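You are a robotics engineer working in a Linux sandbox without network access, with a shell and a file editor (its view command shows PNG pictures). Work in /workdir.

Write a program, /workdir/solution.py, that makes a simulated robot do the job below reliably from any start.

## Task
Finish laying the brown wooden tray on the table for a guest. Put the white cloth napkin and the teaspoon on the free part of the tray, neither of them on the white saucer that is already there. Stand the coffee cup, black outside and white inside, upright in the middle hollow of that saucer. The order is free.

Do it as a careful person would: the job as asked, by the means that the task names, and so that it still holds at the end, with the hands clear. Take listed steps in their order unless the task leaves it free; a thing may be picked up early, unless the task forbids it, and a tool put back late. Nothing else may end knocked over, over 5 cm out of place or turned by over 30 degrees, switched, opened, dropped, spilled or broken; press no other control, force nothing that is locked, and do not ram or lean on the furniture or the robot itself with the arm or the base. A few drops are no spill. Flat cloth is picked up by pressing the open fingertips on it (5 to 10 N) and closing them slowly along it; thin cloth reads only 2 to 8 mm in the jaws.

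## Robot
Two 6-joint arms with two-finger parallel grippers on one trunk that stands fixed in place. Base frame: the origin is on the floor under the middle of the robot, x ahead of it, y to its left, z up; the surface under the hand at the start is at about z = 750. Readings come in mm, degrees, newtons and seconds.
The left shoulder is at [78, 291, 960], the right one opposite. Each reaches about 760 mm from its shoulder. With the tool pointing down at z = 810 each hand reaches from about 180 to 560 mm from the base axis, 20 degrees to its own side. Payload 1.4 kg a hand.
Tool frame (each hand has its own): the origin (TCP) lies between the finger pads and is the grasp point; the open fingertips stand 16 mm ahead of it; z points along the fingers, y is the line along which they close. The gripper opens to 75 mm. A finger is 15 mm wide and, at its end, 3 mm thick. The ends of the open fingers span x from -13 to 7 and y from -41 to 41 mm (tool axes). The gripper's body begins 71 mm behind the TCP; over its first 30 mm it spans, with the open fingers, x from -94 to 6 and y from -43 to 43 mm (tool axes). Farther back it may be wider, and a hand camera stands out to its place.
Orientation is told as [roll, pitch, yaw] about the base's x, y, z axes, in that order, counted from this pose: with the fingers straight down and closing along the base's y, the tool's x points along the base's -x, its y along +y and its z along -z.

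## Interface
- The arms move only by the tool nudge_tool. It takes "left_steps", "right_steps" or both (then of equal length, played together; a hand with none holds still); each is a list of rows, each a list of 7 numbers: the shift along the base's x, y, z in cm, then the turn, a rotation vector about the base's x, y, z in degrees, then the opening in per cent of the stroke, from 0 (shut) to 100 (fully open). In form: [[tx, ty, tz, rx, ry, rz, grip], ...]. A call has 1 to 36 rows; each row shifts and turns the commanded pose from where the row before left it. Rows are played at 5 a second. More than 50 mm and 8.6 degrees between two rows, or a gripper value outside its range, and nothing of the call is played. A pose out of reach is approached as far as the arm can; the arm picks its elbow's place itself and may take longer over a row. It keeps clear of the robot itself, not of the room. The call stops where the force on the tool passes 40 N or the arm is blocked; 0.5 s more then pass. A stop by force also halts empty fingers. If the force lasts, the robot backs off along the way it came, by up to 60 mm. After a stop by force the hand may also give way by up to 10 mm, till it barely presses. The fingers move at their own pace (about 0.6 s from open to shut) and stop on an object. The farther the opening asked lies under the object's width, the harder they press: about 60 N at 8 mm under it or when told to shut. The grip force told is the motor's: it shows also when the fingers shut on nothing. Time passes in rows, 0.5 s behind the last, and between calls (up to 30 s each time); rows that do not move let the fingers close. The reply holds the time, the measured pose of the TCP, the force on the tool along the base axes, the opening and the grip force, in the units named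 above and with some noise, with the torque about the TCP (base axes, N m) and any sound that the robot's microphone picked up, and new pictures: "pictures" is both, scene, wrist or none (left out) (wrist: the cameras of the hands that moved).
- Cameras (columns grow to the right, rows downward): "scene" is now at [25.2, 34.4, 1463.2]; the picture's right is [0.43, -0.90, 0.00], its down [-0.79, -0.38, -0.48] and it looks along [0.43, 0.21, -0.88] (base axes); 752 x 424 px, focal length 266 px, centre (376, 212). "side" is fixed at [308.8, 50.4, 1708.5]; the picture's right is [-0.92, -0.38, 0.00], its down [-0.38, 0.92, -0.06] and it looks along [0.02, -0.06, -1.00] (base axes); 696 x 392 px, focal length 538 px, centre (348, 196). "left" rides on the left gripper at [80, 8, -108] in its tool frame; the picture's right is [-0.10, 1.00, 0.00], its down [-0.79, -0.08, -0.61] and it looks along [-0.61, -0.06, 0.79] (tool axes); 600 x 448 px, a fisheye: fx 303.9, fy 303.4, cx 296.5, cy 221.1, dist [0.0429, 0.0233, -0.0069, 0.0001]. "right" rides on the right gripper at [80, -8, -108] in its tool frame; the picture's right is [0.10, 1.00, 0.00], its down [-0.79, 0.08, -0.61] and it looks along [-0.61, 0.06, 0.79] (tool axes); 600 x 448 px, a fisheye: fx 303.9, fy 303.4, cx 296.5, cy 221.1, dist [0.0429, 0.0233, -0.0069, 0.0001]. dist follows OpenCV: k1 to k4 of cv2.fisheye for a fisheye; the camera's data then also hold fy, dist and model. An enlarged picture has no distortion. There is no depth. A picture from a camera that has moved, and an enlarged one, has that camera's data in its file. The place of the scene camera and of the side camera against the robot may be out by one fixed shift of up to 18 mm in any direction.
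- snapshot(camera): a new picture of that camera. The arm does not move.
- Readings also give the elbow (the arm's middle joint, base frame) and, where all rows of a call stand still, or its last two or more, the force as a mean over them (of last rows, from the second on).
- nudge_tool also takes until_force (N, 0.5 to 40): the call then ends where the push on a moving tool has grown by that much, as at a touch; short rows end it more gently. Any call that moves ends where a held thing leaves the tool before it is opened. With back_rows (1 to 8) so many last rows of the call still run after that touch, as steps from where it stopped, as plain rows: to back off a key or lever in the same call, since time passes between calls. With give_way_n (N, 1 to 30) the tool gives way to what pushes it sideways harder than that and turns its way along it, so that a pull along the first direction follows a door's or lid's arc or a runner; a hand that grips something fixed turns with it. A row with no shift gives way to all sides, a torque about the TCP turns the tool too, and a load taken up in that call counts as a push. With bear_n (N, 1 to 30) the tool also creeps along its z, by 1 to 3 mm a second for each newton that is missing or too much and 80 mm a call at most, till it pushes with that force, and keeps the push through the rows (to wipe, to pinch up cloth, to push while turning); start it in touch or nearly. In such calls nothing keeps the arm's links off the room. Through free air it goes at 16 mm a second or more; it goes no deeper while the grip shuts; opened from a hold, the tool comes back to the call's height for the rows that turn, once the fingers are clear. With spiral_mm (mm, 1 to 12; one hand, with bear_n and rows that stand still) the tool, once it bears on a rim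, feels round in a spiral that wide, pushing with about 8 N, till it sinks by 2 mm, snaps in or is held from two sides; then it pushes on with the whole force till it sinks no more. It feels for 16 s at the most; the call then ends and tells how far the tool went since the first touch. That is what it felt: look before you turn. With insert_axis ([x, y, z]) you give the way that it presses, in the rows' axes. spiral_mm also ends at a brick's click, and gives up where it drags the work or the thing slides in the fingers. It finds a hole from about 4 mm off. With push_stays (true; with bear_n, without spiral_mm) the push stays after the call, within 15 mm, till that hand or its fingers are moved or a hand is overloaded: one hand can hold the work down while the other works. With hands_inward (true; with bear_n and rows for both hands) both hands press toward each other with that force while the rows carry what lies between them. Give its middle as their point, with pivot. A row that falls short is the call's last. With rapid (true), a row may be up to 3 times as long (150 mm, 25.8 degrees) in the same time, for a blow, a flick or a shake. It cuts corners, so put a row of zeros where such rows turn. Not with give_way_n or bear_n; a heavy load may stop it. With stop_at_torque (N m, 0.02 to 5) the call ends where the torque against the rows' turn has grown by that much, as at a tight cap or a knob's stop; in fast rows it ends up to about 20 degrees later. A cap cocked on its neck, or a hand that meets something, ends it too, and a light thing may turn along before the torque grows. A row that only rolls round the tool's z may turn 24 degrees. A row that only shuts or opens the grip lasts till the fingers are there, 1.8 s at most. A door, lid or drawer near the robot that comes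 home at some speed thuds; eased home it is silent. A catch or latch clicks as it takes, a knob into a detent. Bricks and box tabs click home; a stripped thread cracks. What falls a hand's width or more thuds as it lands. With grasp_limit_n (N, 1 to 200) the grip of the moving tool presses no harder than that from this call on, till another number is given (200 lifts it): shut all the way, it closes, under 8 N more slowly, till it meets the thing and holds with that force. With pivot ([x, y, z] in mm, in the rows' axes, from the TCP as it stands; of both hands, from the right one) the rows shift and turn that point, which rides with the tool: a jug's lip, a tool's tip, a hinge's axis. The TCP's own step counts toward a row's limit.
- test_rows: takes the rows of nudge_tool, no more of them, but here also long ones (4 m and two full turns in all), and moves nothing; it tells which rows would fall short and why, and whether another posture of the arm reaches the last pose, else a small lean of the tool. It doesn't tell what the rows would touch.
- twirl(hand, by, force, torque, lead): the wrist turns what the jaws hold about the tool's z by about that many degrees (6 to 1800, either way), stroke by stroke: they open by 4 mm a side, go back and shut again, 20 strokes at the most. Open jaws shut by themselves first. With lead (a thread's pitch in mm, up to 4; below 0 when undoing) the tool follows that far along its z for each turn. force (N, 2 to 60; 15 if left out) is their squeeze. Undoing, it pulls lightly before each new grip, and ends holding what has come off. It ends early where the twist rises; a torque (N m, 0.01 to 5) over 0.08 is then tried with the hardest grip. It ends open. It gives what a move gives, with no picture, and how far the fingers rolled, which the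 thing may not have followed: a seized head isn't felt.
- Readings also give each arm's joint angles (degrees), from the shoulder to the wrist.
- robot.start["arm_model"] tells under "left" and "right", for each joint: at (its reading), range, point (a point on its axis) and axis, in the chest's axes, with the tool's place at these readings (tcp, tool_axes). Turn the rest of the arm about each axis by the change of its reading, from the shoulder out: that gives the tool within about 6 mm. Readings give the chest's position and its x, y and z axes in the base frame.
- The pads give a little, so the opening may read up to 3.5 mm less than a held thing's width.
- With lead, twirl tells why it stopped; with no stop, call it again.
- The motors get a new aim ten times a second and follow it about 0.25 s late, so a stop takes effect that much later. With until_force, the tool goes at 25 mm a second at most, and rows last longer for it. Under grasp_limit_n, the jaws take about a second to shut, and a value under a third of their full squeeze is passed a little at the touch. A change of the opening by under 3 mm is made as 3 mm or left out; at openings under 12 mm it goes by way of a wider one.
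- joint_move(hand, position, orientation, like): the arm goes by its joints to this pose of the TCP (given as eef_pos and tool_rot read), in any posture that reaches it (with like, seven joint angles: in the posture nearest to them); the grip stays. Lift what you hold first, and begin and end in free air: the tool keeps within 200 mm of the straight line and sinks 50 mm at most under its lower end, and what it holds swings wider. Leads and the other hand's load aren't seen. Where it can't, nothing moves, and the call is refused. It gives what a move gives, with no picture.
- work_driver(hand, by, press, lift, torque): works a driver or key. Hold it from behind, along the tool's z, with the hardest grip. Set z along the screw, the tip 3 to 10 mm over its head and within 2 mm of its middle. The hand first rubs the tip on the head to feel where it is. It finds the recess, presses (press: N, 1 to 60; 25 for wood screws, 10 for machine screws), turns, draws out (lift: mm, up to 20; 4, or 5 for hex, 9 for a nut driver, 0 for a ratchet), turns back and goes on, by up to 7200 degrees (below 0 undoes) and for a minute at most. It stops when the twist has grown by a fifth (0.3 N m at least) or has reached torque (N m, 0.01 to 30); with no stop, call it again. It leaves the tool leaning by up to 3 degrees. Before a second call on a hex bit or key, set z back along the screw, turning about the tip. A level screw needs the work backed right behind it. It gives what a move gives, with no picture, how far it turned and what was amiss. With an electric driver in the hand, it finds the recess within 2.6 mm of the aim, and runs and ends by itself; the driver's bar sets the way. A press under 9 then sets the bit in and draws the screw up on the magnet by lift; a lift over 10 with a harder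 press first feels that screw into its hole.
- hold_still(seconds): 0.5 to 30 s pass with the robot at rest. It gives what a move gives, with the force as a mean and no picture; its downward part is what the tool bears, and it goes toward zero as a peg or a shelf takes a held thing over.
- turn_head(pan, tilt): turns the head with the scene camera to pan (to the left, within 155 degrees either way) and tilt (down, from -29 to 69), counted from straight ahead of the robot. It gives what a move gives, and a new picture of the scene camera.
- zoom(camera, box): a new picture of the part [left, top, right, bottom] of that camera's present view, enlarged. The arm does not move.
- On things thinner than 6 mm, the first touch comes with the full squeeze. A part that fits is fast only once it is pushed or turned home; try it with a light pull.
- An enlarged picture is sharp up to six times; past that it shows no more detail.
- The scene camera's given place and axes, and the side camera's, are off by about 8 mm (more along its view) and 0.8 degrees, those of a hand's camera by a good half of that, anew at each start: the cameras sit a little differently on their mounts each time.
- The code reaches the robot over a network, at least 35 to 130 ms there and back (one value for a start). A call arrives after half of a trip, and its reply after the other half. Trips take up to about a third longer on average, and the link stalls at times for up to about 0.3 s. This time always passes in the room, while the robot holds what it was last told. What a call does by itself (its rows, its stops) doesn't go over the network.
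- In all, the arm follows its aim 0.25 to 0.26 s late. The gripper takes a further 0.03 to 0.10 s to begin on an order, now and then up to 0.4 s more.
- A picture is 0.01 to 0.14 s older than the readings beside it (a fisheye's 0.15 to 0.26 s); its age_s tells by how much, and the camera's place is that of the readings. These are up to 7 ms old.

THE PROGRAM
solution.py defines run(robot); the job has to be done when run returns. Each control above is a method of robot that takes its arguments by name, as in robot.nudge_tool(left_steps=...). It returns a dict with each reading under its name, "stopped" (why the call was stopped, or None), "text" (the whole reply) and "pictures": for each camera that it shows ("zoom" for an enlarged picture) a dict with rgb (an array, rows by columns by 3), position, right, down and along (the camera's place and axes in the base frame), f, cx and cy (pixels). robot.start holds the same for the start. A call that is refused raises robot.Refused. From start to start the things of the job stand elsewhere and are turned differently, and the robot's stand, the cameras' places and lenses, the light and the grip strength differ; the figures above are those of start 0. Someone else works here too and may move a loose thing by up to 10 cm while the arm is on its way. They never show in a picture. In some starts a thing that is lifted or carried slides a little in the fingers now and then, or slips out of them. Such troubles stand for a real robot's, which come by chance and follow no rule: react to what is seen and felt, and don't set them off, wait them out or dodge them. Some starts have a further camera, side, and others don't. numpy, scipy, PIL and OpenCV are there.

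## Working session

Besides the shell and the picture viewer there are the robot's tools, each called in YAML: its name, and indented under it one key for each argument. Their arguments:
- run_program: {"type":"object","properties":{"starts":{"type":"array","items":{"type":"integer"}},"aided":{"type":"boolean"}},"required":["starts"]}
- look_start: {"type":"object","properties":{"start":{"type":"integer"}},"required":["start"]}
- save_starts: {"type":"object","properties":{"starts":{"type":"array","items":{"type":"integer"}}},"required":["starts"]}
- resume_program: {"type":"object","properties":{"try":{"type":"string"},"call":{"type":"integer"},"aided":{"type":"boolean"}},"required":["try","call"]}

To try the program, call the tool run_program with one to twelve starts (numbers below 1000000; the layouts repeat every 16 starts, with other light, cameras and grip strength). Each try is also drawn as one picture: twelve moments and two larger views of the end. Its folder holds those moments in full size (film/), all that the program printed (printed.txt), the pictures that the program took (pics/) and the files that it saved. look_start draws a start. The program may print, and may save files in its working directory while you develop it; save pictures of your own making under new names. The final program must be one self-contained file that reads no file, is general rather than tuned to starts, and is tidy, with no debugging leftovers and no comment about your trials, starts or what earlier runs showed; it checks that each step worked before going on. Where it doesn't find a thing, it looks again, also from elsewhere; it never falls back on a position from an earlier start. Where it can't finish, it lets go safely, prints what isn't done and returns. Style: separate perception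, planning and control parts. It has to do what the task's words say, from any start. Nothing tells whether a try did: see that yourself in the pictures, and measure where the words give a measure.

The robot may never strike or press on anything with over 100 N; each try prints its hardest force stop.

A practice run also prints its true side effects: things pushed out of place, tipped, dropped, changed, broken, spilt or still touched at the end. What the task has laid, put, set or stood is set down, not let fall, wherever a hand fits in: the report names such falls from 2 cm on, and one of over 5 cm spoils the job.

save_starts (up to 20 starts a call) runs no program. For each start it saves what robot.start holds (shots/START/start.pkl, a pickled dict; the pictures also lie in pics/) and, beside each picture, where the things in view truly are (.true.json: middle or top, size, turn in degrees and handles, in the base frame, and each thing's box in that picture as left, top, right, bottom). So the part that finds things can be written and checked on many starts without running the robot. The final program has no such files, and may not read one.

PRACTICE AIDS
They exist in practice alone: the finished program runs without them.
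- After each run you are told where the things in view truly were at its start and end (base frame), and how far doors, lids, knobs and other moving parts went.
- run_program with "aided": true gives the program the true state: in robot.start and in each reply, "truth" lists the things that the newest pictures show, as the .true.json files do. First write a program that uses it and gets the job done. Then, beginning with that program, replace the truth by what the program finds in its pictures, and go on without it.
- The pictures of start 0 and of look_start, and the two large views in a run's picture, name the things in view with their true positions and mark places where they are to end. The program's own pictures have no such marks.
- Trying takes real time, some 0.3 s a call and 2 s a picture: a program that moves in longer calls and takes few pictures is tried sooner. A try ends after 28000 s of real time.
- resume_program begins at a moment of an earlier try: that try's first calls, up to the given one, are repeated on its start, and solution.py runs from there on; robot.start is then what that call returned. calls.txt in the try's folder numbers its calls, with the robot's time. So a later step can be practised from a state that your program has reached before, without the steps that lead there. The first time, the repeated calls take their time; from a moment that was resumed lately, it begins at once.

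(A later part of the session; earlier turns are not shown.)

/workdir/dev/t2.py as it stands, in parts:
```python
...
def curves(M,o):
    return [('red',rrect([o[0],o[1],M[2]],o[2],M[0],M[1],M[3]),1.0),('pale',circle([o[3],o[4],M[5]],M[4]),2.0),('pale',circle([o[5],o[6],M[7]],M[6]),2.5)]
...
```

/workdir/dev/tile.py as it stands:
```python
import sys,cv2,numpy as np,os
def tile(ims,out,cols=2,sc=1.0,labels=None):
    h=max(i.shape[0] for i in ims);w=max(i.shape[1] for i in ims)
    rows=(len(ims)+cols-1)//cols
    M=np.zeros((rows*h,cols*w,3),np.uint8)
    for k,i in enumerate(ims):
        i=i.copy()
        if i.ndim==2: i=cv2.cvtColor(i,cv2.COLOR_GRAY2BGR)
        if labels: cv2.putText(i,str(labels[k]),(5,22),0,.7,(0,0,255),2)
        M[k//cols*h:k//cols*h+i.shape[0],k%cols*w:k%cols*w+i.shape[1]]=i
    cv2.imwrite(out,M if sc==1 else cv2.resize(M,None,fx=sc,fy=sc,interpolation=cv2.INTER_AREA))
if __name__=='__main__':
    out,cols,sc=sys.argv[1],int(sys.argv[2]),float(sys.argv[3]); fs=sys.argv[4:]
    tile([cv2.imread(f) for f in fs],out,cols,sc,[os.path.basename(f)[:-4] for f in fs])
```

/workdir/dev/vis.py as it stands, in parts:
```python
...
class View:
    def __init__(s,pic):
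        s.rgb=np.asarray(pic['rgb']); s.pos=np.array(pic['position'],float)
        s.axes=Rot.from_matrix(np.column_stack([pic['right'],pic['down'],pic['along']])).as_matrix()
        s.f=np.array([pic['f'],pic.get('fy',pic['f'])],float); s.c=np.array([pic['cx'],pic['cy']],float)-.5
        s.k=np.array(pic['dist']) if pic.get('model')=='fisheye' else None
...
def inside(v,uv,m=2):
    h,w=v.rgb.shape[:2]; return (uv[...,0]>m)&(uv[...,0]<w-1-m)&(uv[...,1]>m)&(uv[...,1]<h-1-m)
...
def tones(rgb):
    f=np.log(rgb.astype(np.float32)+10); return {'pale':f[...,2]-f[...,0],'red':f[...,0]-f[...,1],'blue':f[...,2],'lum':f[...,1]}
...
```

View /workdir/dev/t.png

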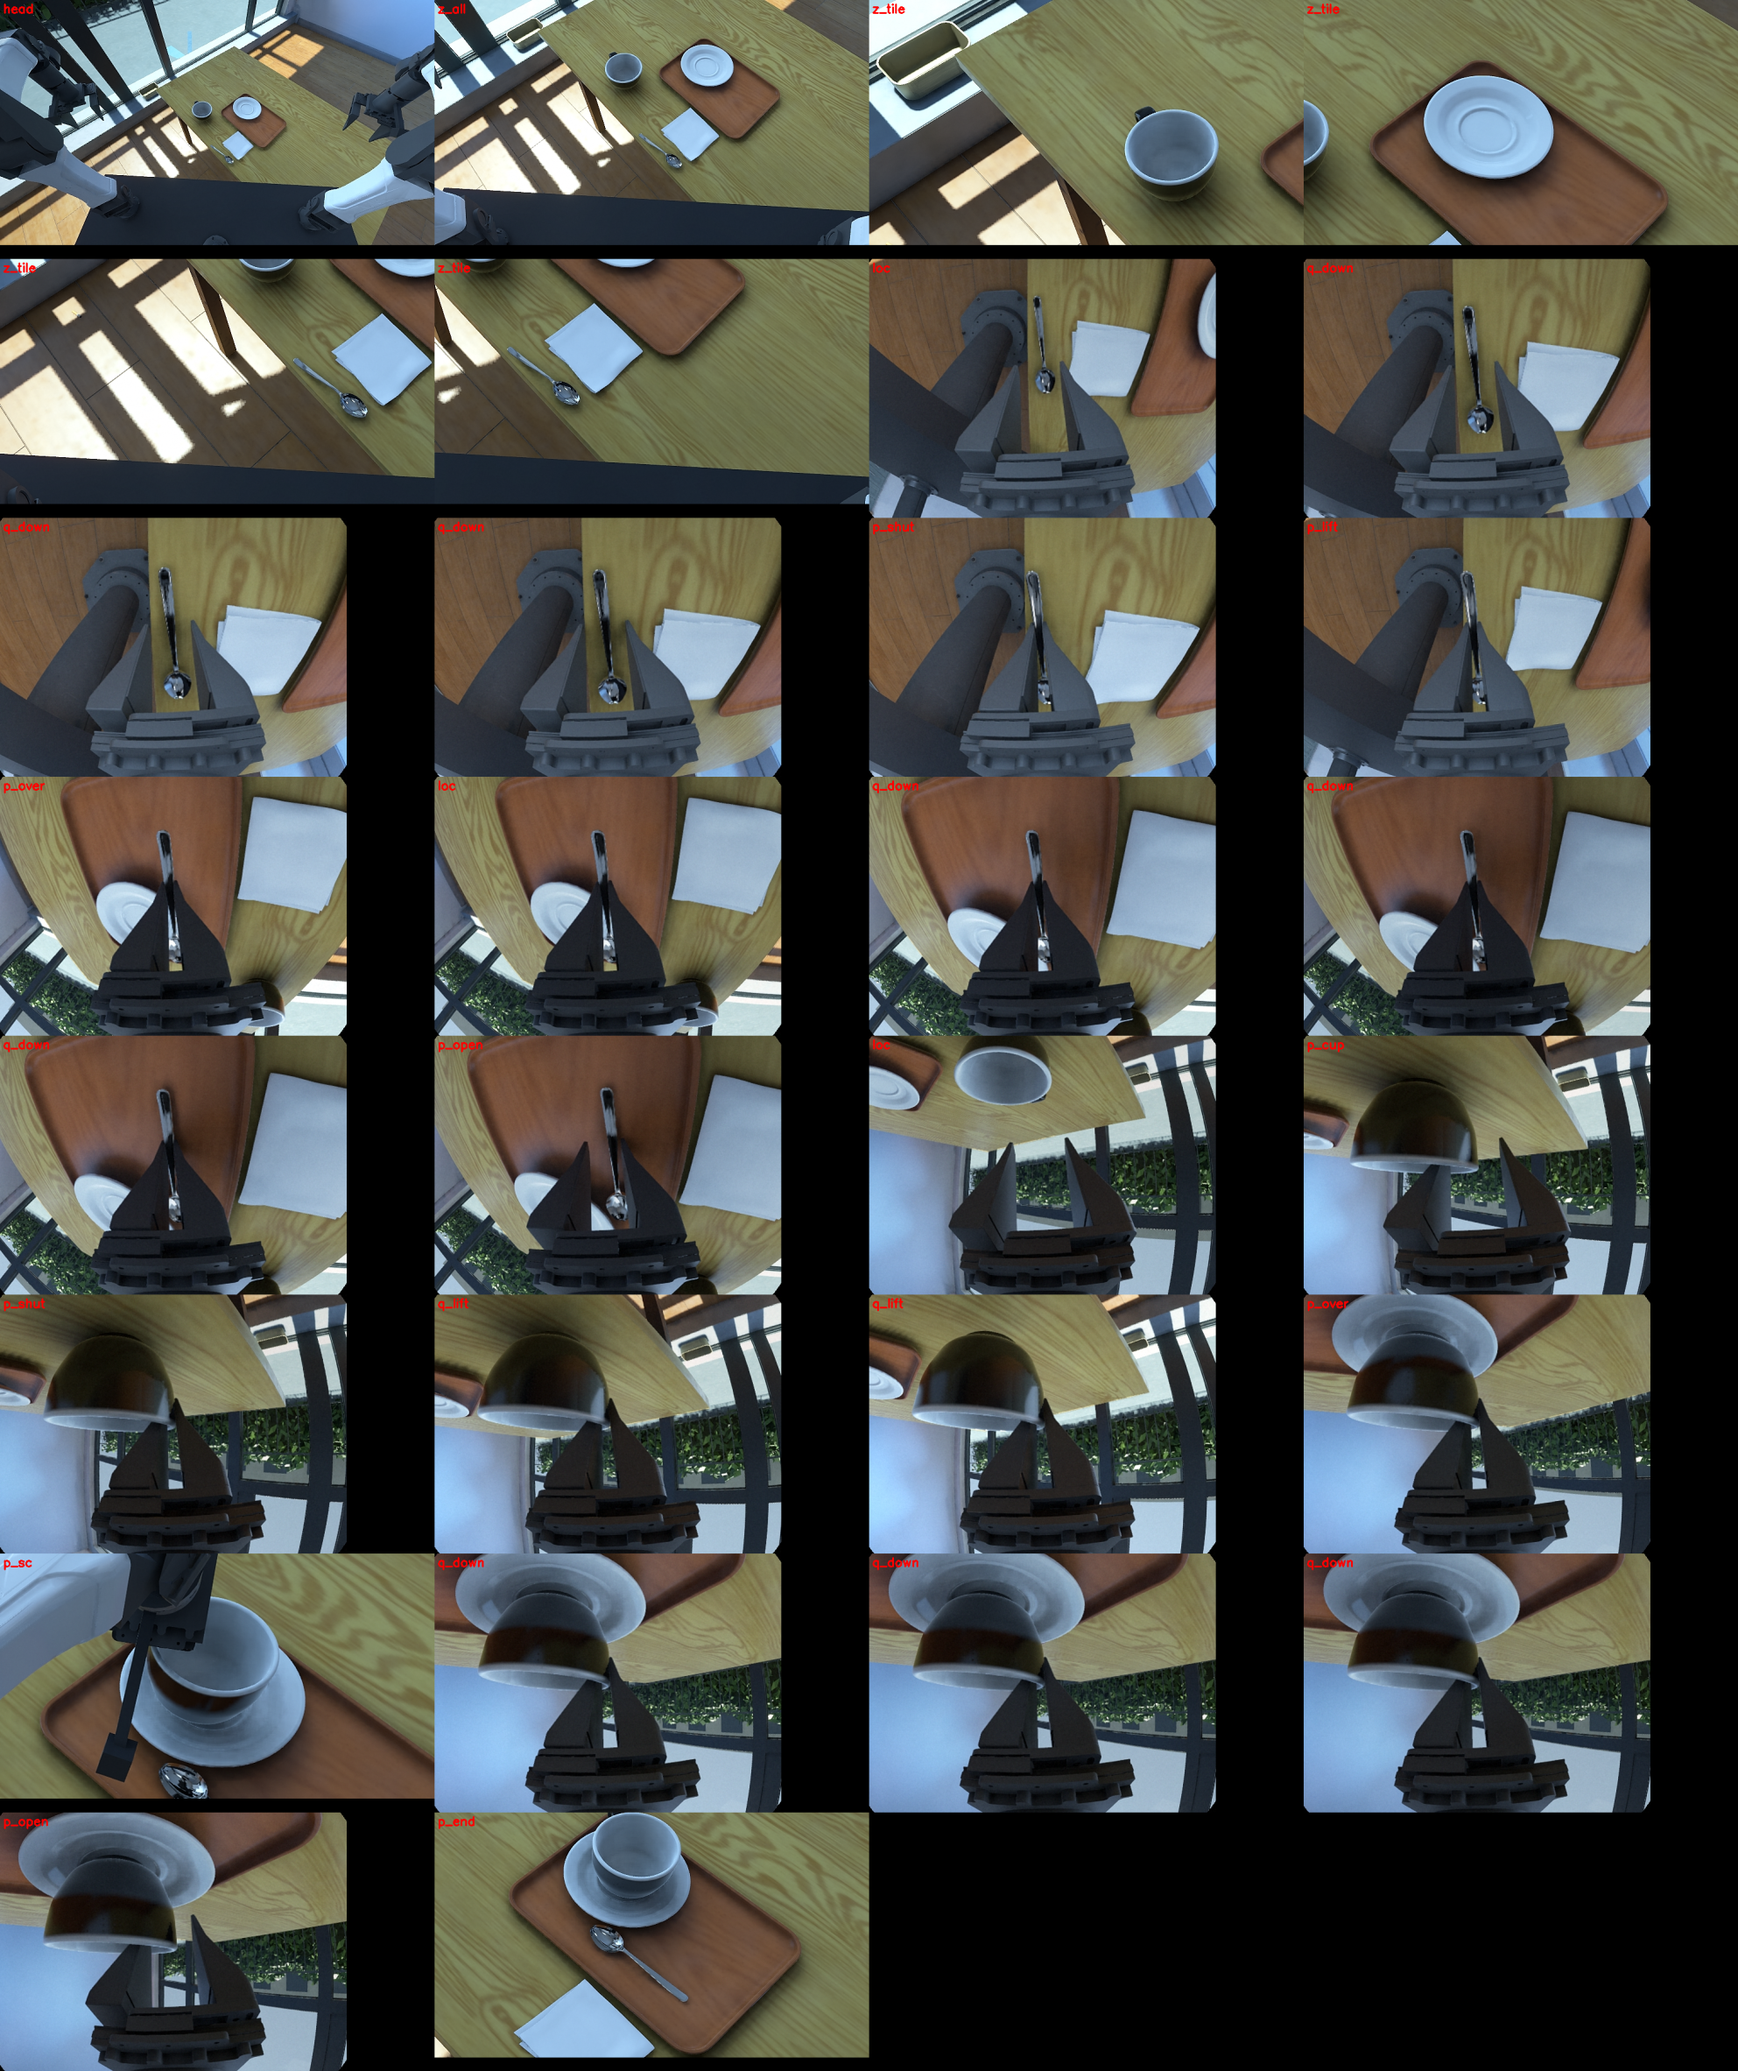

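```bash
mkdir -p /workdir/src && cd /workdir/src && cat > 1_geometry.py <<'EOF'
"""Finish laying a tray: napkin and teaspoon on its free part, the cup in the saucer's hollow.

The head camera finds and measures the things. Each hand finds its own place by matching the
table's wood grain with the head's pictures, and looks once more just before it grasps.
Lengths are in mm and angles in degrees; places are in the base frame as the head sees it.
"""
import copy
import itertools
from dataclasses import dataclass, replace
from functools import cached_property

import cv2
import numpy as np
from scipy import fft, ndimage
from scipy.optimize import least_squares
from scipy.spatial import ConvexHull
from scipy.spatial.transform import Rotation

# ======================================================================================
# Geometry
# ======================================================================================

UP = np.array([0.0, 0.0, 1.0])
length = np.linalg.norm


def turn(vector):
    """Rotation matrix of a rotation vector."""
    return cv2.Rodrigues(np.radians(np.asarray(vector, float)))[0]


def heading(angle):
    """Level unit vectors at these angles from the x axis."""
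    angle = np.radians(angle)
    return np.stack([np.cos(angle), np.sin(angle), np.zeros_like(angle)], -1)


def bearing(vector):
    return np.degrees(np.arctan2(vector[1], vector[0]))


def wrap(angle, period=360):
    return (angle + period / 2) % period - period / 2


def span(reach, step):
    """Values from -reach to reach, zero among them, at most a step apart."""
    return np.linspace(-reach, reach, 2 * int(np.ceil(reach / step)) + 1)


def lattice(*values):
    return np.array(list(itertools.product(*values)), float)


def circle(radius, z, count=90):
    return radius * heading(np.arange(count) * 360 / count) + z * UP


def spaced(corners, count):
    """Evenly spaced points along a closed polygon."""
    loop = np.vstack([corners, corners[:1]])
    way = np.r_[0, np.cumsum(length(np.diff(loop, axis=0), axis=1))]
    at = np.arange(count) * way[-1] / count
    return np.column_stack([np.interp(at, way, column) for column in loop.T])


def rounded_box(long, wide, radius, z, count=160):
    angles = np.arange(2.5, 360, 5)
    middles = np.sign(heading(angles)) * [long / 2 - radius, wide / 2 - radius, 0]
    return spaced(middles + radius * heading(angles) + z * UP, count)


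def outward(loop):
    """Outward unit normals of closed flat curves."""
    along = np.roll(loop, -1, -2) - np.roll(loop, 1, -2)
    normal = np.stack([along[..., 1], -along[..., 0]], -1)
    sense = np.sign((normal * loop[..., :2]).sum((-1, -2), keepdims=True))
    return sense * normal / (length(normal, axis=-1, keepdims=True) + 1e-9)


class Pose:
    """A place with three axes."""

    def __init__(self, pos, axes=np.eye(3)):
        self.pos = np.array(pos, float)
        self.axes = axes

    def __matmul__(self, other):
        return Pose(self.place(other.pos), self.axes @ other.axes)

    def place(self, points):
        return self.pos + np.asarray(points) @ self.axes.T

    def inverse(self):
        return Pose(-self.pos @ self.axes, self.axes.T)

    def moved(self, shift=(0, 0, 0), spin=(0, 0, 0), about=None):
        about = self.pos if about is None else about
        rotation = turn(spin)
        return Pose(about + rotation @ (self.pos - about) + shift, rotation @ self.axes)

    def at_height(self, z):
        return Pose([*self.pos[:2], z], self.axes)

    def step_to(self, other):
        """The shift and the spin that take this pose to the other."""
        spin = Rotation.from_matrix(other.axes @ self.axes.T).as_rotvec(degrees=True)
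        return other.pos - self.pos, spin

    def line_to(self, other, stride, swing):
        """Poses on the straight way to the other, at most a stride and a swing apart."""
        shift, spin = self.step_to(other)
        count = int(np.ceil(max(length(shift) / stride, length(spin) / swing, 1)))
        return [self.moved(shift * k / count, spin * k / count) for k in range(1, count + 1)]

    @property
    def yaw(self):
        return bearing(self.axes[:, 0])

    @property
    def tilt(self):
        return np.degrees(np.arccos(min(1.0, abs(self.axes[2, 2]))))


# ======================================================================================
# What is known beforehand: the shapes of the things and of the gripper
# ======================================================================================

@dataclass(frozen=True, eq=False)
class Shape:
    """A kind of thing, in its own axes, with the middle of its foot as the origin."""
    name: str
    outline: np.ndarray     # the edge that shows best in pictures
    bead: float             # radius of that edge's rounding
    tone: str               # the tone in which the thing is lighter than its surroundings
    period: float           # turn after which the outline repeats; 0 if it is round
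    body: np.ndarray        # points whose hull holds the whole thing
    wall: float = np.inf    # width of the rim of a hollow thing

    @cached_property
    def radius(self):
        return length(self.outline[:, :2], axis=1).max()


@dataclass(frozen=True, eq=False)
class Thing:
    """A shape at a place, with how well a picture showed it there (0 to 1)."""
    shape: Shape
    pose: Pose
    score: float = 0.0

    def moved(self, shift=(0, 0, 0), spin=(0, 0, 0)):
        return replace(self, pose=self.pose.moved(shift, spin))

    @property
    def pos(self):
        return self.pose.pos

    @cached_property
    def outline(self):
        return self.pose.place(self.shape.outline)

    @cached_property
    def body(self):
        return self.pose.place(self.shape.body)

    @cached_property
    def sides(self):
        return ConvexHull(self.body[:, :2]).equations

    def distance(self, points):
        """How far the points lie outside the thing as seen from above; negative inside."""
        return (points[..., :2] @ self.sides[:, :2].T + self.sides[:, 2]).max(-1)

    def clearance(self, points):
        """The least room between the points and the thing, beside it or above it."""
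        outside = self.distance(points)
        beside = np.maximum(outside, -outside - self.shape.wall)
        return np.maximum(beside, points[..., 2] - self.body[:, 2].max()).min()


def spoon_outline():
    """The teaspoon's edge; x runs from the handle's end to the bowl's tip."""
    side = np.array([[-70, 2, 2], [-67, 4, 2.5], [-55, 4.5, 4], [-20, 3.4, 9], [15, 2, 13.5],
                     [21, 2.5, 13], [25, 7, 11.5], [31, 11.5, 11], [39, 14, 11], [46, 14.5, 11],
                     [55, 12.5, 11], [63, 8.5, 11], [69, 3, 11]])
    return spaced(np.vstack([side * [1, -1, 1], side[::-1]]), 80)


def cloth_shape(outline):
    return Shape("napkin", outline, 0, "pale", 360, np.vstack([outline, outline + 8 * UP]))


TABLE = 750.0               # height of the table's top
TRAY_FLOOR = 4.0            # above the tray's foot
HOLLOW = 7.0                # above the saucer's foot
CUP_HEIGHT = 69.0
CUP_WALL = 49.0             # radius of the middle of the cup's wall under the rim
HANDLE = np.array([[62, 0, 58], [70, 0, 57], [76, 0, 52], [78, 0, 44], [73, 0, 34.0]])
BOWL = np.vstack([circle(52, CUP_HEIGHT, 24), circle(48, 32, 24), circle(26, 0, 24)])

TRAY = Shape("tray", rounded_box(305.2, 221.6, 30.7, 12.5), 1.0, "red", 180,
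             np.vstack([rounded_box(306, 222, 30, z, 60) for z in (0, 15)]), wall=14)
SAUCER = Shape("saucer", circle(76.9, 22.3), 2.0, "pale", 0,
               np.vstack([circle(78.5, 23, 36), circle(45, 0, 36)]))
CUP = Shape("cup", circle(50, 66.8), 2.5, "white", 0,
            np.vstack([BOWL, HANDLE + [4, 6, 0], HANDLE + [4, -6, 0]]))
SPOON = Shape("spoon", spoon_outline(), 0, "pale", 360,
              np.vstack([spoon_outline(), spoon_outline() * [1, 1, 0]]))

STROKE = 75.0               # the gripper's widest opening
TIP = 16.0                  # how far the fingertips stand ahead of the TCP
FINGERS_DOWN = np.diag([-1.0, 1.0, -1.0])


def gripper_parts(opening):
    """Points of the gripper's convex parts in the tool's axes: the two fingers come first."""
    sections = [(TIP, -6, 3.5), (4, -15, 5), (-8, -23, 7), (-28, -37, 14), (-52, -60, 29)]
    finger = np.array([[x, opening / 2 + y, z] for z, back, thick in sections
                       for x in (back, 7) for y in (0, thick)])
    return [finger, finger * [1, -1, 1],
            lattice((-94, -45, 8), (-45, 0, 45), (-62, -101)),
            lattice((-90, 0), (-35, 35), (-101, -190)),
            lattice((8, 50, 85), (-14, 14), (-112, -128)),
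            lattice((66, 100), (-24, 24), (-96, -134))]
EOF
cat > 2_perception.py <<'EOF'


# ======================================================================================
# Perception
# ======================================================================================

AREA = np.array([[130.0, -480.0], [930.0, 520.0]])      # the part of the table that is searched
FAINT = 0.12                # a step in tone that just counts as an edge
SURE, LIKELY = 0.62, 0.45   # scores that end a search, and that are still believed


def sample(image, pixels):
    pixels = np.asarray(pixels, np.float32)
    return cv2.remap(image, pixels[..., 0], pixels[..., 1], cv2.INTER_LINEAR,
                     borderMode=cv2.BORDER_REPLICATE)


def smooth(image, blur):
    return cv2.GaussianBlur(image, (0, 0), blur)


def slopes(image, blur):
    """The image's gradient, squashed so that any clear edge has the length 1."""
    slope = np.dstack(np.gradient(smooth(image, blur))[::-1]) * 2.5 * blur
    return (slope / np.hypot(length(slope, axis=2, keepdims=True), FAINT)).astype(np.float32)


class View:
    """A picture with its camera. Its tones are logarithms, so the exposure doesn't matter."""

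    def __init__(self, picture):
        axes = np.column_stack([picture["right"], picture["down"], picture["along"]])
        self.pose = Pose(picture["position"], Rotation.from_matrix(axes).as_matrix())
        self.focal = np.array([picture["f"], picture.get("fy", picture["f"])], float)
        self.centre = np.array([picture["cx"], picture["cy"]], float) - 0.5
        self.fisheye = picture["dist"] if picture.get("model") == "fisheye" else None
        red, green, blue = cv2.split(np.log(np.asarray(picture["rgb"], np.float32) + 10))
        self.tones = {"grey": green, "red": red - green, "pale": blue - red,
                      "white": 1.5 * blue - red}
        self.clear = np.pad(np.ones(np.subtract(red.shape, 6), np.uint8), 3)

    def seen_from(self, pose):
        view = copy.copy(self)
        view.pose = pose
        return view

    def without(self, solids, margin):
        """The same view with the pixels round these convex solids left out."""
        view = copy.copy(self)
        view.clear = self.clear.copy()
        for points in solids:
            hull = cv2.convexHull(np.int32(np.clip(self.project(points), -5000, 5000)))
            cv2.fillConvexPoly(view.clear, hull, 0)
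            cv2.polylines(view.clear, [hull], True, 0, 2 * margin + 1)
        return view

    def project(self, points):
        local = (points - self.pose.pos) @ self.pose.axes
        if self.fisheye is None:
            return self.centre + self.focal * local[..., :2] / np.maximum(local[..., 2:], 1e-3)
        aside = length(local[..., :2], axis=-1, keepdims=True) + 1e-9
        angle = np.arctan2(aside, local[..., 2:])
        bent = angle * np.polyval([*self.fisheye[::-1], 1], np.minimum(angle, 1.5) ** 2)
        return self.centre + self.focal * local[..., :2] * bent / aside

    def scale(self, points):
        """Pixels to the mm at these points."""
        rays = points - self.pose.pos
        depth = rays @ self.pose.axes[:, 2] if self.fisheye is None else length(rays, axis=-1)
        return self.focal[0] / np.maximum(depth, 1)

    def shows(self, pixels):
        return sample(self.clear, pixels) > 0

    def silhouette(self, outline, bead):
        """Where the outer side of a rounded edge shows, with its outward normals."""
        pixels = self.project(outline)
        normals = outward(pixels)
        width = bead * self.scale(outline)[..., None]
        if self.fisheye is None:
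            slant = ((pixels - self.centre) / self.focal * normals).sum(-1, keepdims=True)
            width = width * np.hypot(1, slant)
        return pixels + width * normals, normals


# ---- Outlines of known shapes ----------------------------------------------------------

def settle(view, thing, reach, swing=0.0):
    """The thing slid and turned on its support to where the picture shows its edge best."""
    shape = thing.shape
    for blur in (2.5, 1.2, 0.7):
        slope = slopes(view.tones[shape.tone], max(1.0, blur * view.scale(thing.pos)))
        shifts = lattice(span(reach, blur), span(reach, blur), [0])
        twist = np.degrees(blur / shape.radius)
        trials = []
        for yaw in span(swing if shape.period else 0, twist):
            turned = thing.moved(spin=yaw * UP)
            pixels, normals = view.silhouette(turned.outline + shifts[:, None], shape.bead)
            seen = view.shows(pixels)
            support = -((sample(slope, pixels) * normals).sum(-1) * seen).sum(1)
            scores = support / np.maximum(seen.sum(1), 0.4 * len(shape.outline))
            trials.append(replace(turned.moved(shifts[scores.argmax()]), score=scores.max()))
        thing = max(trials, key=lambda trial: trial.score)
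        reach, swing = blur, twist
    return thing


def trace(view, thing, reach):
    """The edge pixels nearest to the thing's outline, their normals, and which are usable."""
    pixels, normals = view.silhouette(thing.outline, thing.shape.bead)
    offsets = span(np.ceil(reach * view.scale(thing.pos)) + 3, 0.5)
    across = pixels[:, None] + normals[:, None] * offsets[:, None]
    along = (normals[:, ::-1] * [-1, 1])[:, None]
    tone = view.tones[thing.shape.tone]
    profile = np.mean([sample(tone, across + side * along) for side in (-1.5, 0, 1.5)], axis=0)
    fall = -5 * ndimage.gaussian_filter1d(profile, 2.0, axis=1, order=1)
    peak = (fall * np.exp(-0.6 * (offsets / offsets[-1]) ** 2)).argmax(1).clip(1, len(offsets) - 2)
    before, top, after = (fall[np.arange(len(peak)), peak + k] for k in (-1, 0, 1))
    between = np.clip(0.5 * (before - after) / np.minimum(before - 2 * top + after, -1e-6), -1, 1)
    edge = pixels + normals * (offsets[peak] + 0.5 * between)[:, None]
    return edge, normals, (top > FAINT / 2) & view.shows(edge[None])[0]


def tamed(errors, scale):
    """Errors with the large ones shrunk, for a least-squares fit that ignores outliers."""
    return np.sign(errors) * scale * np.sqrt(np.log1p((errors / scale) ** 2))


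def fit_edges(arrange, spread, reaches=(6, 3, 1.5)):
    """Fit the values for which arrange(values), pairs of view and thing, match the pictures.

    The spread tells how far from zero each value is expected. Also gives the share of the
    visible edge that fits.
    """
    def misses(values):
        parts = []
        for (view, thing), (edge, normals, usable) in zip(arrange(values), traces):
            pixels, _ = view.silhouette(thing.outline, thing.shape.bead)
            parts.append((((pixels - edge) * normals).sum(1) / view.scale(thing.outline))[usable])
        return np.concatenate(parts)

    values = np.zeros(len(spread))
    for reach in reaches:
        traces = [trace(view, thing, reach) for view, thing in arrange(values)]
        values = least_squares(lambda x: np.r_[tamed(misses(x), reach / 4), x / spread], values).x
    visible = sum(max(view.shows(view.project(thing.outline)[None]).sum(), 0.4 * len(thing.outline))
                  for view, thing in arrange(values))
    return values, (abs(misses(values)) < 0.8).sum() / visible


def measure_cup(views, cup, rise, lean):
    """The cup fitted to its rim; its height may change by about rise and its tilt by lean."""
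    def placed(values):
        return cup.moved(values[:3], [*values[3:], 0])

    values, share = fit_edges(lambda values: [(view, placed(values)) for view in views],
                              [10, 10, rise, lean, lean])
    return replace(placed(values), score=share)


def find_handle(view, cup):
    """The cup turned so that its x axis points at the dark handle."""
    view = view.without([cup.pose.place(BOWL)], 2)
    yaws = np.arange(0, 360, 4)
    pixels = view.project(np.array([cup.moved(spin=yaw * UP).pose.place(HANDLE) for yaw in yaws]))
    seen = view.shows(pixels)
    dark = sample(smooth(view.tones["pale"] - view.tones["grey"], 1.5), pixels)
    beside = np.maximum(np.roll(dark, 5, axis=0), np.roll(dark, -5, axis=0))
    evidence = (np.clip(dark - beside, 0, 0.6) * seen).sum(1)
    yaw = yaws[evidence.argmax()]
    if evidence.max() < 0.4:
        yaw = bearing(view.pose.pos - cup.pos) - cup.pose.yaw
    return cup.moved(spin=yaw * UP)


# ---- Searching the whole table ---------------------------------------------------------

def table_points(cell, z):
    x, y = np.meshgrid(*(np.arange(low, high, cell) for low, high in AREA.T))
    return np.dstack([x, y, np.full_like(x, z)])


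def plan_view(views, tone, cell, z, treat=lambda image, seen: image):
    """One picture of a level plane from above, each part from the view that shows it best."""
    points = table_points(cell, z)
    whole, best = None, np.zeros(points.shape[:2])
    for view in views:
        pixels = view.project(points)
        seen = view.shows(pixels)
        if not seen.any():
            continue
        scale = view.scale(points)
        blur = max(0.3, 0.4 * cell * np.median(scale[seen]) - 0.2)
        part = treat(sample(smooth(view.tones[tone], blur), pixels), seen)
        merit = np.minimum(cv2.distanceTransform(np.uint8(seen), cv2.DIST_L2, 3), 10) * scale
        whole = np.zeros_like(part) if whole is None else whole
        whole[merit > best] = part[merit > best]
        best = np.maximum(best, merit)
    return whole, best > 0


def scan(views, shape, cell=2.5, count=3):
    """The likeliest places of a shape on the table."""
    z = TABLE + shape.outline[:, 2].mean()
    slope, _ = plan_view(views, shape.tone, cell, z, lambda image, seen: slopes(image, 2.5 / cell))
    rows, columns = slope.shape[:2]
    size = [fft.next_fast_len(n + int(shape.radius / cell)) for n in (rows, columns)]
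    spectrum = fft.fft2(slope[..., 0] + 1j * slope[..., 1], size)
    spots, inward = shape.outline[:, :2] @ [1, 1j] / cell, -outward(shape.outline) @ [1, 1j]
    scores, yaws = np.zeros((2, rows, columns))
    for yaw in np.arange(0, shape.period or 1, np.degrees(5 / shape.radius)):
        twist = np.exp(1j * np.radians(yaw))
        pattern = np.zeros(size, np.complex64)
        cells = np.round(spots * twist)
        np.add.at(pattern, (cells.imag.astype(int), cells.real.astype(int)), inward * twist)
        match = fft.ifft2(spectrum * fft.fft2(pattern).conj()).real[:rows, :columns] / len(spots)
        yaws[match > scores] = yaw
        scores = np.maximum(scores, match)
    points, found = table_points(cell, TABLE), []
    for _ in range(count):
        at = np.unravel_index(scores.argmax(), scores.shape)
        found.append(Thing(shape, Pose(points[at], turn(yaws[at] * UP)), scores[at]))
        scores[length(points - points[at], axis=2) < 30] = 0
    return found


def table_tint(views, tray):
    """How red the table is, judged round the tray."""
    red, seen = plan_view(views, "red", 8, TABLE)
    return np.median(red[seen & (abs(tray.distance(table_points(8, TABLE)) - 35) < 20)])


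def find_cloths(views, tray, tint, cell=2.0):
    """White patches of a folded napkin's size that lie on the table or the tray, best first."""
    points = table_points(cell, TABLE + 5)
    pale, seen = plan_view(views, "pale", cell, TABLE + 5)
    red, _ = plan_view(views, "red", cell, TABLE + 5)
    slope, pale = slopes(pale, 1.2), smooth(pale, 0.8)
    disc = cv2.getStructuringElement(cv2.MORPH_ELLIPSE, (7, 7))
    found = []
    for level in np.linspace(*np.percentile(pale[seen], [5, 99.5]), 24):
        white = cv2.morphologyEx(np.uint8(seen & (pale > level)), cv2.MORPH_OPEN, disc)
        for contour in cv2.findContours(white, cv2.RETR_LIST, cv2.CHAIN_APPROX_NONE)[0]:
            area = -cv2.contourArea(contour, oriented=True) * cell ** 2
            _, sides, yaw = cv2.minAreaRect(contour)
            if not (2500 < area < 22000 and min(sides) * cell > 35 and max(sides) * cell < 200):
                continue
            edge = spaced(contour[:, 0].astype(float), 80)
            normals = outward(edge)
            sharp = -(sample(slope, edge[None])[0] * normals).sum(1).mean()
            around = (edge + 5 * normals)[None]
            on_table = np.exp(-((sample(red, around)[0] - tint) / 0.15) ** 2)
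            on_tray = tray.distance(sample(np.float32(points), around)[0]) < 5
            solid = area / (cv2.contourArea(cv2.convexHull(contour)) * cell ** 2)
            outline = np.float64(sample(np.float32(points), edge[None])[0])
            pose = Pose([*outline.mean(0)[:2], TABLE], turn(yaw * UP))
            found.append(Thing(cloth_shape(pose.inverse().place(outline)), pose,
                               sharp * solid ** 2 * np.maximum(on_table, on_tray).mean()))
    best = []
    for cloth in sorted(found, key=lambda cloth: -cloth.score):
        if all(length(cloth.pos - other.pos) > 40 for other in best):
            best.append(cloth)
    return best[:3]
EOF
cat > /workdir/dev/lib.py <<'EOF'
import sys,pickle,glob,time; sys.path.insert(0,'/workdir/dev')
from tile import tile
exec(''.join(open(f).read() for f in sorted(glob.glob('/workdir/src/[0-9]*.py'))))
np.set_printoptions(precision=1,suppress=True,linewidth=190,sign=' ')
def truth(r): return {t['name']+('T' if 'top' in t and t['name']=='saucer' else ''):t for t in r.get('truth',[])}
def true_things(T):
    o={}
    if 'tray' in T: o['tray']=Thing(TRAY,Pose(T['tray']['top'][:2]+[750],turn(T['tray']['yaw']*UP)))
    if 'saucerT' in T: o['saucer']=Thing(SAUCER,Pose(T['saucerT']['top'][:2]+[754]))
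    if 'coffee cup' in T:
        c=T['coffee cup']; o['cup']=Thing(CUP,Pose(np.array(c['centre'])-14.5*heading(c['yaw'])-34.5*UP,turn(c['yaw']*UP)))
    if 'teaspoon' in T:
        c=T['teaspoon']; o['spoon']=Thing(SPOON,Pose(np.array(c['centre'])-7*UP,turn(c['yaw']*UP)))
    if 'cloth napkin' in T:
        c=T['cloth napkin']; p=Pose(c['centre'][:2]+[750]); k=np.array(c['corners']); k[:,2]=755; o['napkin']=Thing(cloth_shape(spaced(k,80)-p.pos),p)
    return o
def draw(pic,view,things,masks=True):
    im=np.ascontiguousarray(pic['rgb'][:,:,::-1]).copy()
    if masks: im[view.clear==0]=im[view.clear==0]//2+np.array([60,0,60],np.uint8)
    for t in things:
        for p in view.silhouette(t.outline,t.shape.bead)[0]:
            if abs(p).max()<3000: cv2.circle(im,(int(round(p[0])),int(round(p[1]))),1,(0,0,255),-1)
    return im
RUNS=['005_start1','006_start2','006_start4','006_start5','006_start9','006_start14']
def load(run): return pickle.load(open(f'/workdir/runs/{run}/log.pkl','rb'))
EOF
cat > /workdir/dev/p1.py <<'EOF'
from lib import *
cal=pickle.load(open('dev/cal.pkl','rb'))
for run in RUNS:
    L=load(run); T=true_things(truth(L[1][1])); x=cal[run]
    V=[View(r['pictures']['zoom']) for t,r in L if t.startswith('z_')]; V=[v.seen_from(v.pose.moved(x[:3],x[3:6])) for v in V]
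    print(run); S={}
    for sh in (TRAY,SAUCER,CUP,SPOON):
        t0=time.time(); c=scan(V,sh); t1=time.time()-t0; out=[]
        for g in c:
            v=max(V,key=lambda v:v.shows(v.project(g.outline)[None]).mean()**4*v.focal[0]); s=settle(v,g,8,5); out.append((s,v))
        s,v=max(out,key=lambda s:s[0].score)
        if sh is CUP: s=find_handle(v,s)
        S[sh.name]=s
        print(f'  {sh.name:7s}',np.array([g.score for g in c])*100,np.array([g[0].score for g in out])*100,(s.pos-T[sh.name].pos)[:2],round(wrap(s.pose.yaw-T[sh.name].pose.yaw,sh.period or 360),1),f'{t1:.1f}s')
    t0=time.time(); tint=table_tint(V,S['tray']); c=find_cloths([v.without([S[k].body for k in ('saucer','cup','spoon')],2) for v in V],S['tray'],tint)
    print('  napkin',round(tint,2),[(round(k.score,2),(k.pos-T['napkin'].pos)[:2].round().tolist()) for k in c],f'{time.time()-t0:.1f}s')
EOF
cd /workdir && python3 dev/p1.py
```

```text
005_start1
  tray    [ 76.4  38.4  34.9] [ 77.7  41.8  29.7] [ 0.4  0.2] -0.3 0.6s
  saucer  [ 85.7  39.2  35.7] [ 79.2  16.3  35.7] [ 1.7 -1.3] 0.0 0.1s
  cup     [ 94.3  50.6  49.5] [ 95.2  38.   40.6] [ 0.7  0.3] 3.0 0.1s
  spoon   [ 90.   64.5  57.4] [ 94.5  83.6  52.9] [ 1.   2.4] -0.8 0.4s
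  napkin -0.05 [(np.float64(0.79), [1.0, 1.0]), (np.float64(0.54), [415.0, 471.0]), (np.float64(0.34), [396.0, 509.0])] 0.3s
006_start2
  tray    [ 84.3  40.9  40.4] [ 83.5  48.6  36.5] [-2.  -0.7] -0.2 0.6s
  saucer  [ 86.7  51.7  38.9] [ 85.9  39.3  18.5] [ 2.7 -0.9] 0.0 0.1s
  cup     [ 96.7  55.1  48.2] [ 98.2  36.5  35.7] [ 0.5  1.4] 4.0 0.1s
  spoon   [ 93.4  61.7  58.9] [ 94.   48.6  49.6] [-1.5  2.9] 0.6 0.5s
  napkin 0.09 [(np.float64(0.8), [0.0, 1.0]), (np.float64(0.37), [85.0, 346.0]), (np.float64(0.36), [265.0, 400.0])] 0.3s
006_start4
  tray    [ 80.3  39.3  38.4] [ 80.8  46.7  47.8] [ 0.2  0.2] -0.0 0.6s
  saucer  [ 67.5  35.6  34.3] [ 62.1  19.2  34.5] [ 0.7 -1.3] 0.0 0.1s
  cup     [ 96.9  56.   43.8] [ 96.5  41.3  24.7] [ 0.1  0.1] -4.0 0.1s
  spoon   [ 95.1  65.   52.7] [ 95.4  49.1  40.5] [ 0.  -0.2] -0.1 0.4s
  napkin 0.07 [(np.float64(0.86), [-0.0, -1.0]), (np.float64(0.45), [243.0, 455.0]), (np.float64(0.34), [62.0, 304.0])] 0.3s
006_start5
  tray    [ 81.6  42.2  40.7] [ 83.6  47.8  41.3] [-1.9 -0.2] -0.0 0.6s
  saucer  [ 93.3  47.5  38.9] [ 93.7  36.9  17.3] [ 2.7  0. ] 0.0 0.1s
  cup     [ 96.7  61.5  45.8] [ 97.9  44.7  34.1] [-0.   0.3] -4.0 0.1s
  spoon   [ 87.5  70.5  59.1] [ 92.5  66.5  52.5] [ 0.9 -2.1] 0.8 0.4s
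  napkin 0.14 [(np.float64(0.83), [-0.0, -0.0]), (np.float64(0.47), [111.0, 307.0]), (np.float64(0.34), [15.0, 354.0])] 0.3s
006_start9
  tray    [ 80.6  39.3  37.8] [ 80.2  46.5  31.1] [ 0.2  0.5] -0.1 0.6s
  saucer  [ 62.6  40.9  31.8] [ 53.1  26.3  30.7] [-0.2 -1.3] 0.0 0.1s
  cup     [ 96.5  46.7  43.7] [ 95.1  33.7  37.5] [ 0.2 -1.1] -4.0 0.1s
  spoon   [ 93.1  61.5  59. ] [ 92.4  58.2  69.3] [ 2.  -0.8] -0.9 0.4s
  napkin -0.0 [(np.float64(0.82), [-1.0, -0.0]), (np.float64(0.53), [432.0, 456.0]), (np.float64(0.48), [250.0, 463.0])] 0.3s
006_start14
  tray    [ 68.6  34.5  33.8] [ 76.3  30.3  22.2] [-0.7 -1.3] 0.6 0.6s
  saucer  [ 76.7  31.9  31. ] [ 69.7  13.6  25.9] [ 3.2 -1.5] 0.0 0.1s
  cup     [ 70.4  57.1  55.4] [ 69.5  29.2  27.5] [ 0.8  1. ] -3.0 0.1s
  spoon   [ 73.6  51.7  50.9] [ 65.4  47.5  36.3] [ 0.2 -1.5] 0.3 0.4s
  napkin 0.04 [(np.float64(0.8), [-1.0, -2.0]), (np.float64(0.7), [254.0, 489.0]), (np.float64(0.57), [-29.0, 418.0])] 0.3s
```

```bash
cd /workdir && cat > dev/p2.py <<'EOF'
from lib import *
cal=pickle.load(open('dev/cal.pkl','rb')); ims=[];lab=[]
for run in ['005_start1','006_start9','006_start14']:
    L=load(run); T=true_things(truth(L[1][1])); x=cal[run]
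    P=[r['pictures']['zoom'] for t,r in L if t.startswith('z_')]; V=[View(p) for p in P]; V=[v.seen_from(v.pose.moved(x[:3],x[3:6])) for v in V]
    for sh in (SAUCER,SPOON):
        c=scan(V,sh)
        for g in c[:1 if sh is SAUCER else 3]:
            i=max(range(5),key=lambda i:V[i].shows(V[i].project(g.outline)[None]).mean()**4*V[i].focal[0]); s=settle(V[i],g,8,5)
            im=draw(P[i],V[i],[s]); u=V[i].project(s.pos).astype(int); im=np.pad(im,((150,150),(150,150),(0,0)))[u[1]:u[1]+300,u[0]:u[0]+300]
            ims.append(im); lab.append(f'{s.score:.2f}')
    for tone in ('pale','white','grey','red'):
        s=T['saucer']; i=max(range(5),key=lambda i:V[i].shows(V[i].project(s.outline)[None]).mean()**4*V[i].focal[0])
        print(run,tone,settle(V[i],replace(s,shape=replace(SAUCER,tone=tone)),4).score)
tile(ims,'dev/t.png',4,1.3,lab)
EOF
python3 dev/p2.py
```

```text
005_start1 pale 0.8323200221852679
005_start1 white 0.986193683363115
005_start1 grey 0.9803679217013653
005_start1 red -0.011335935390037234
006_start9 pale 0.5866556062865357
006_start9 white 0.9792217039518206
006_start9 grey 0.9836382602485405
006_start9 red -0.0006913666063957204
006_start14 pale 0.7774142110412362
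006_start14 white 0.9665821764064506
006_start14 grey 0.9478163205815436
006_start14 red 0.0393056055164956
```

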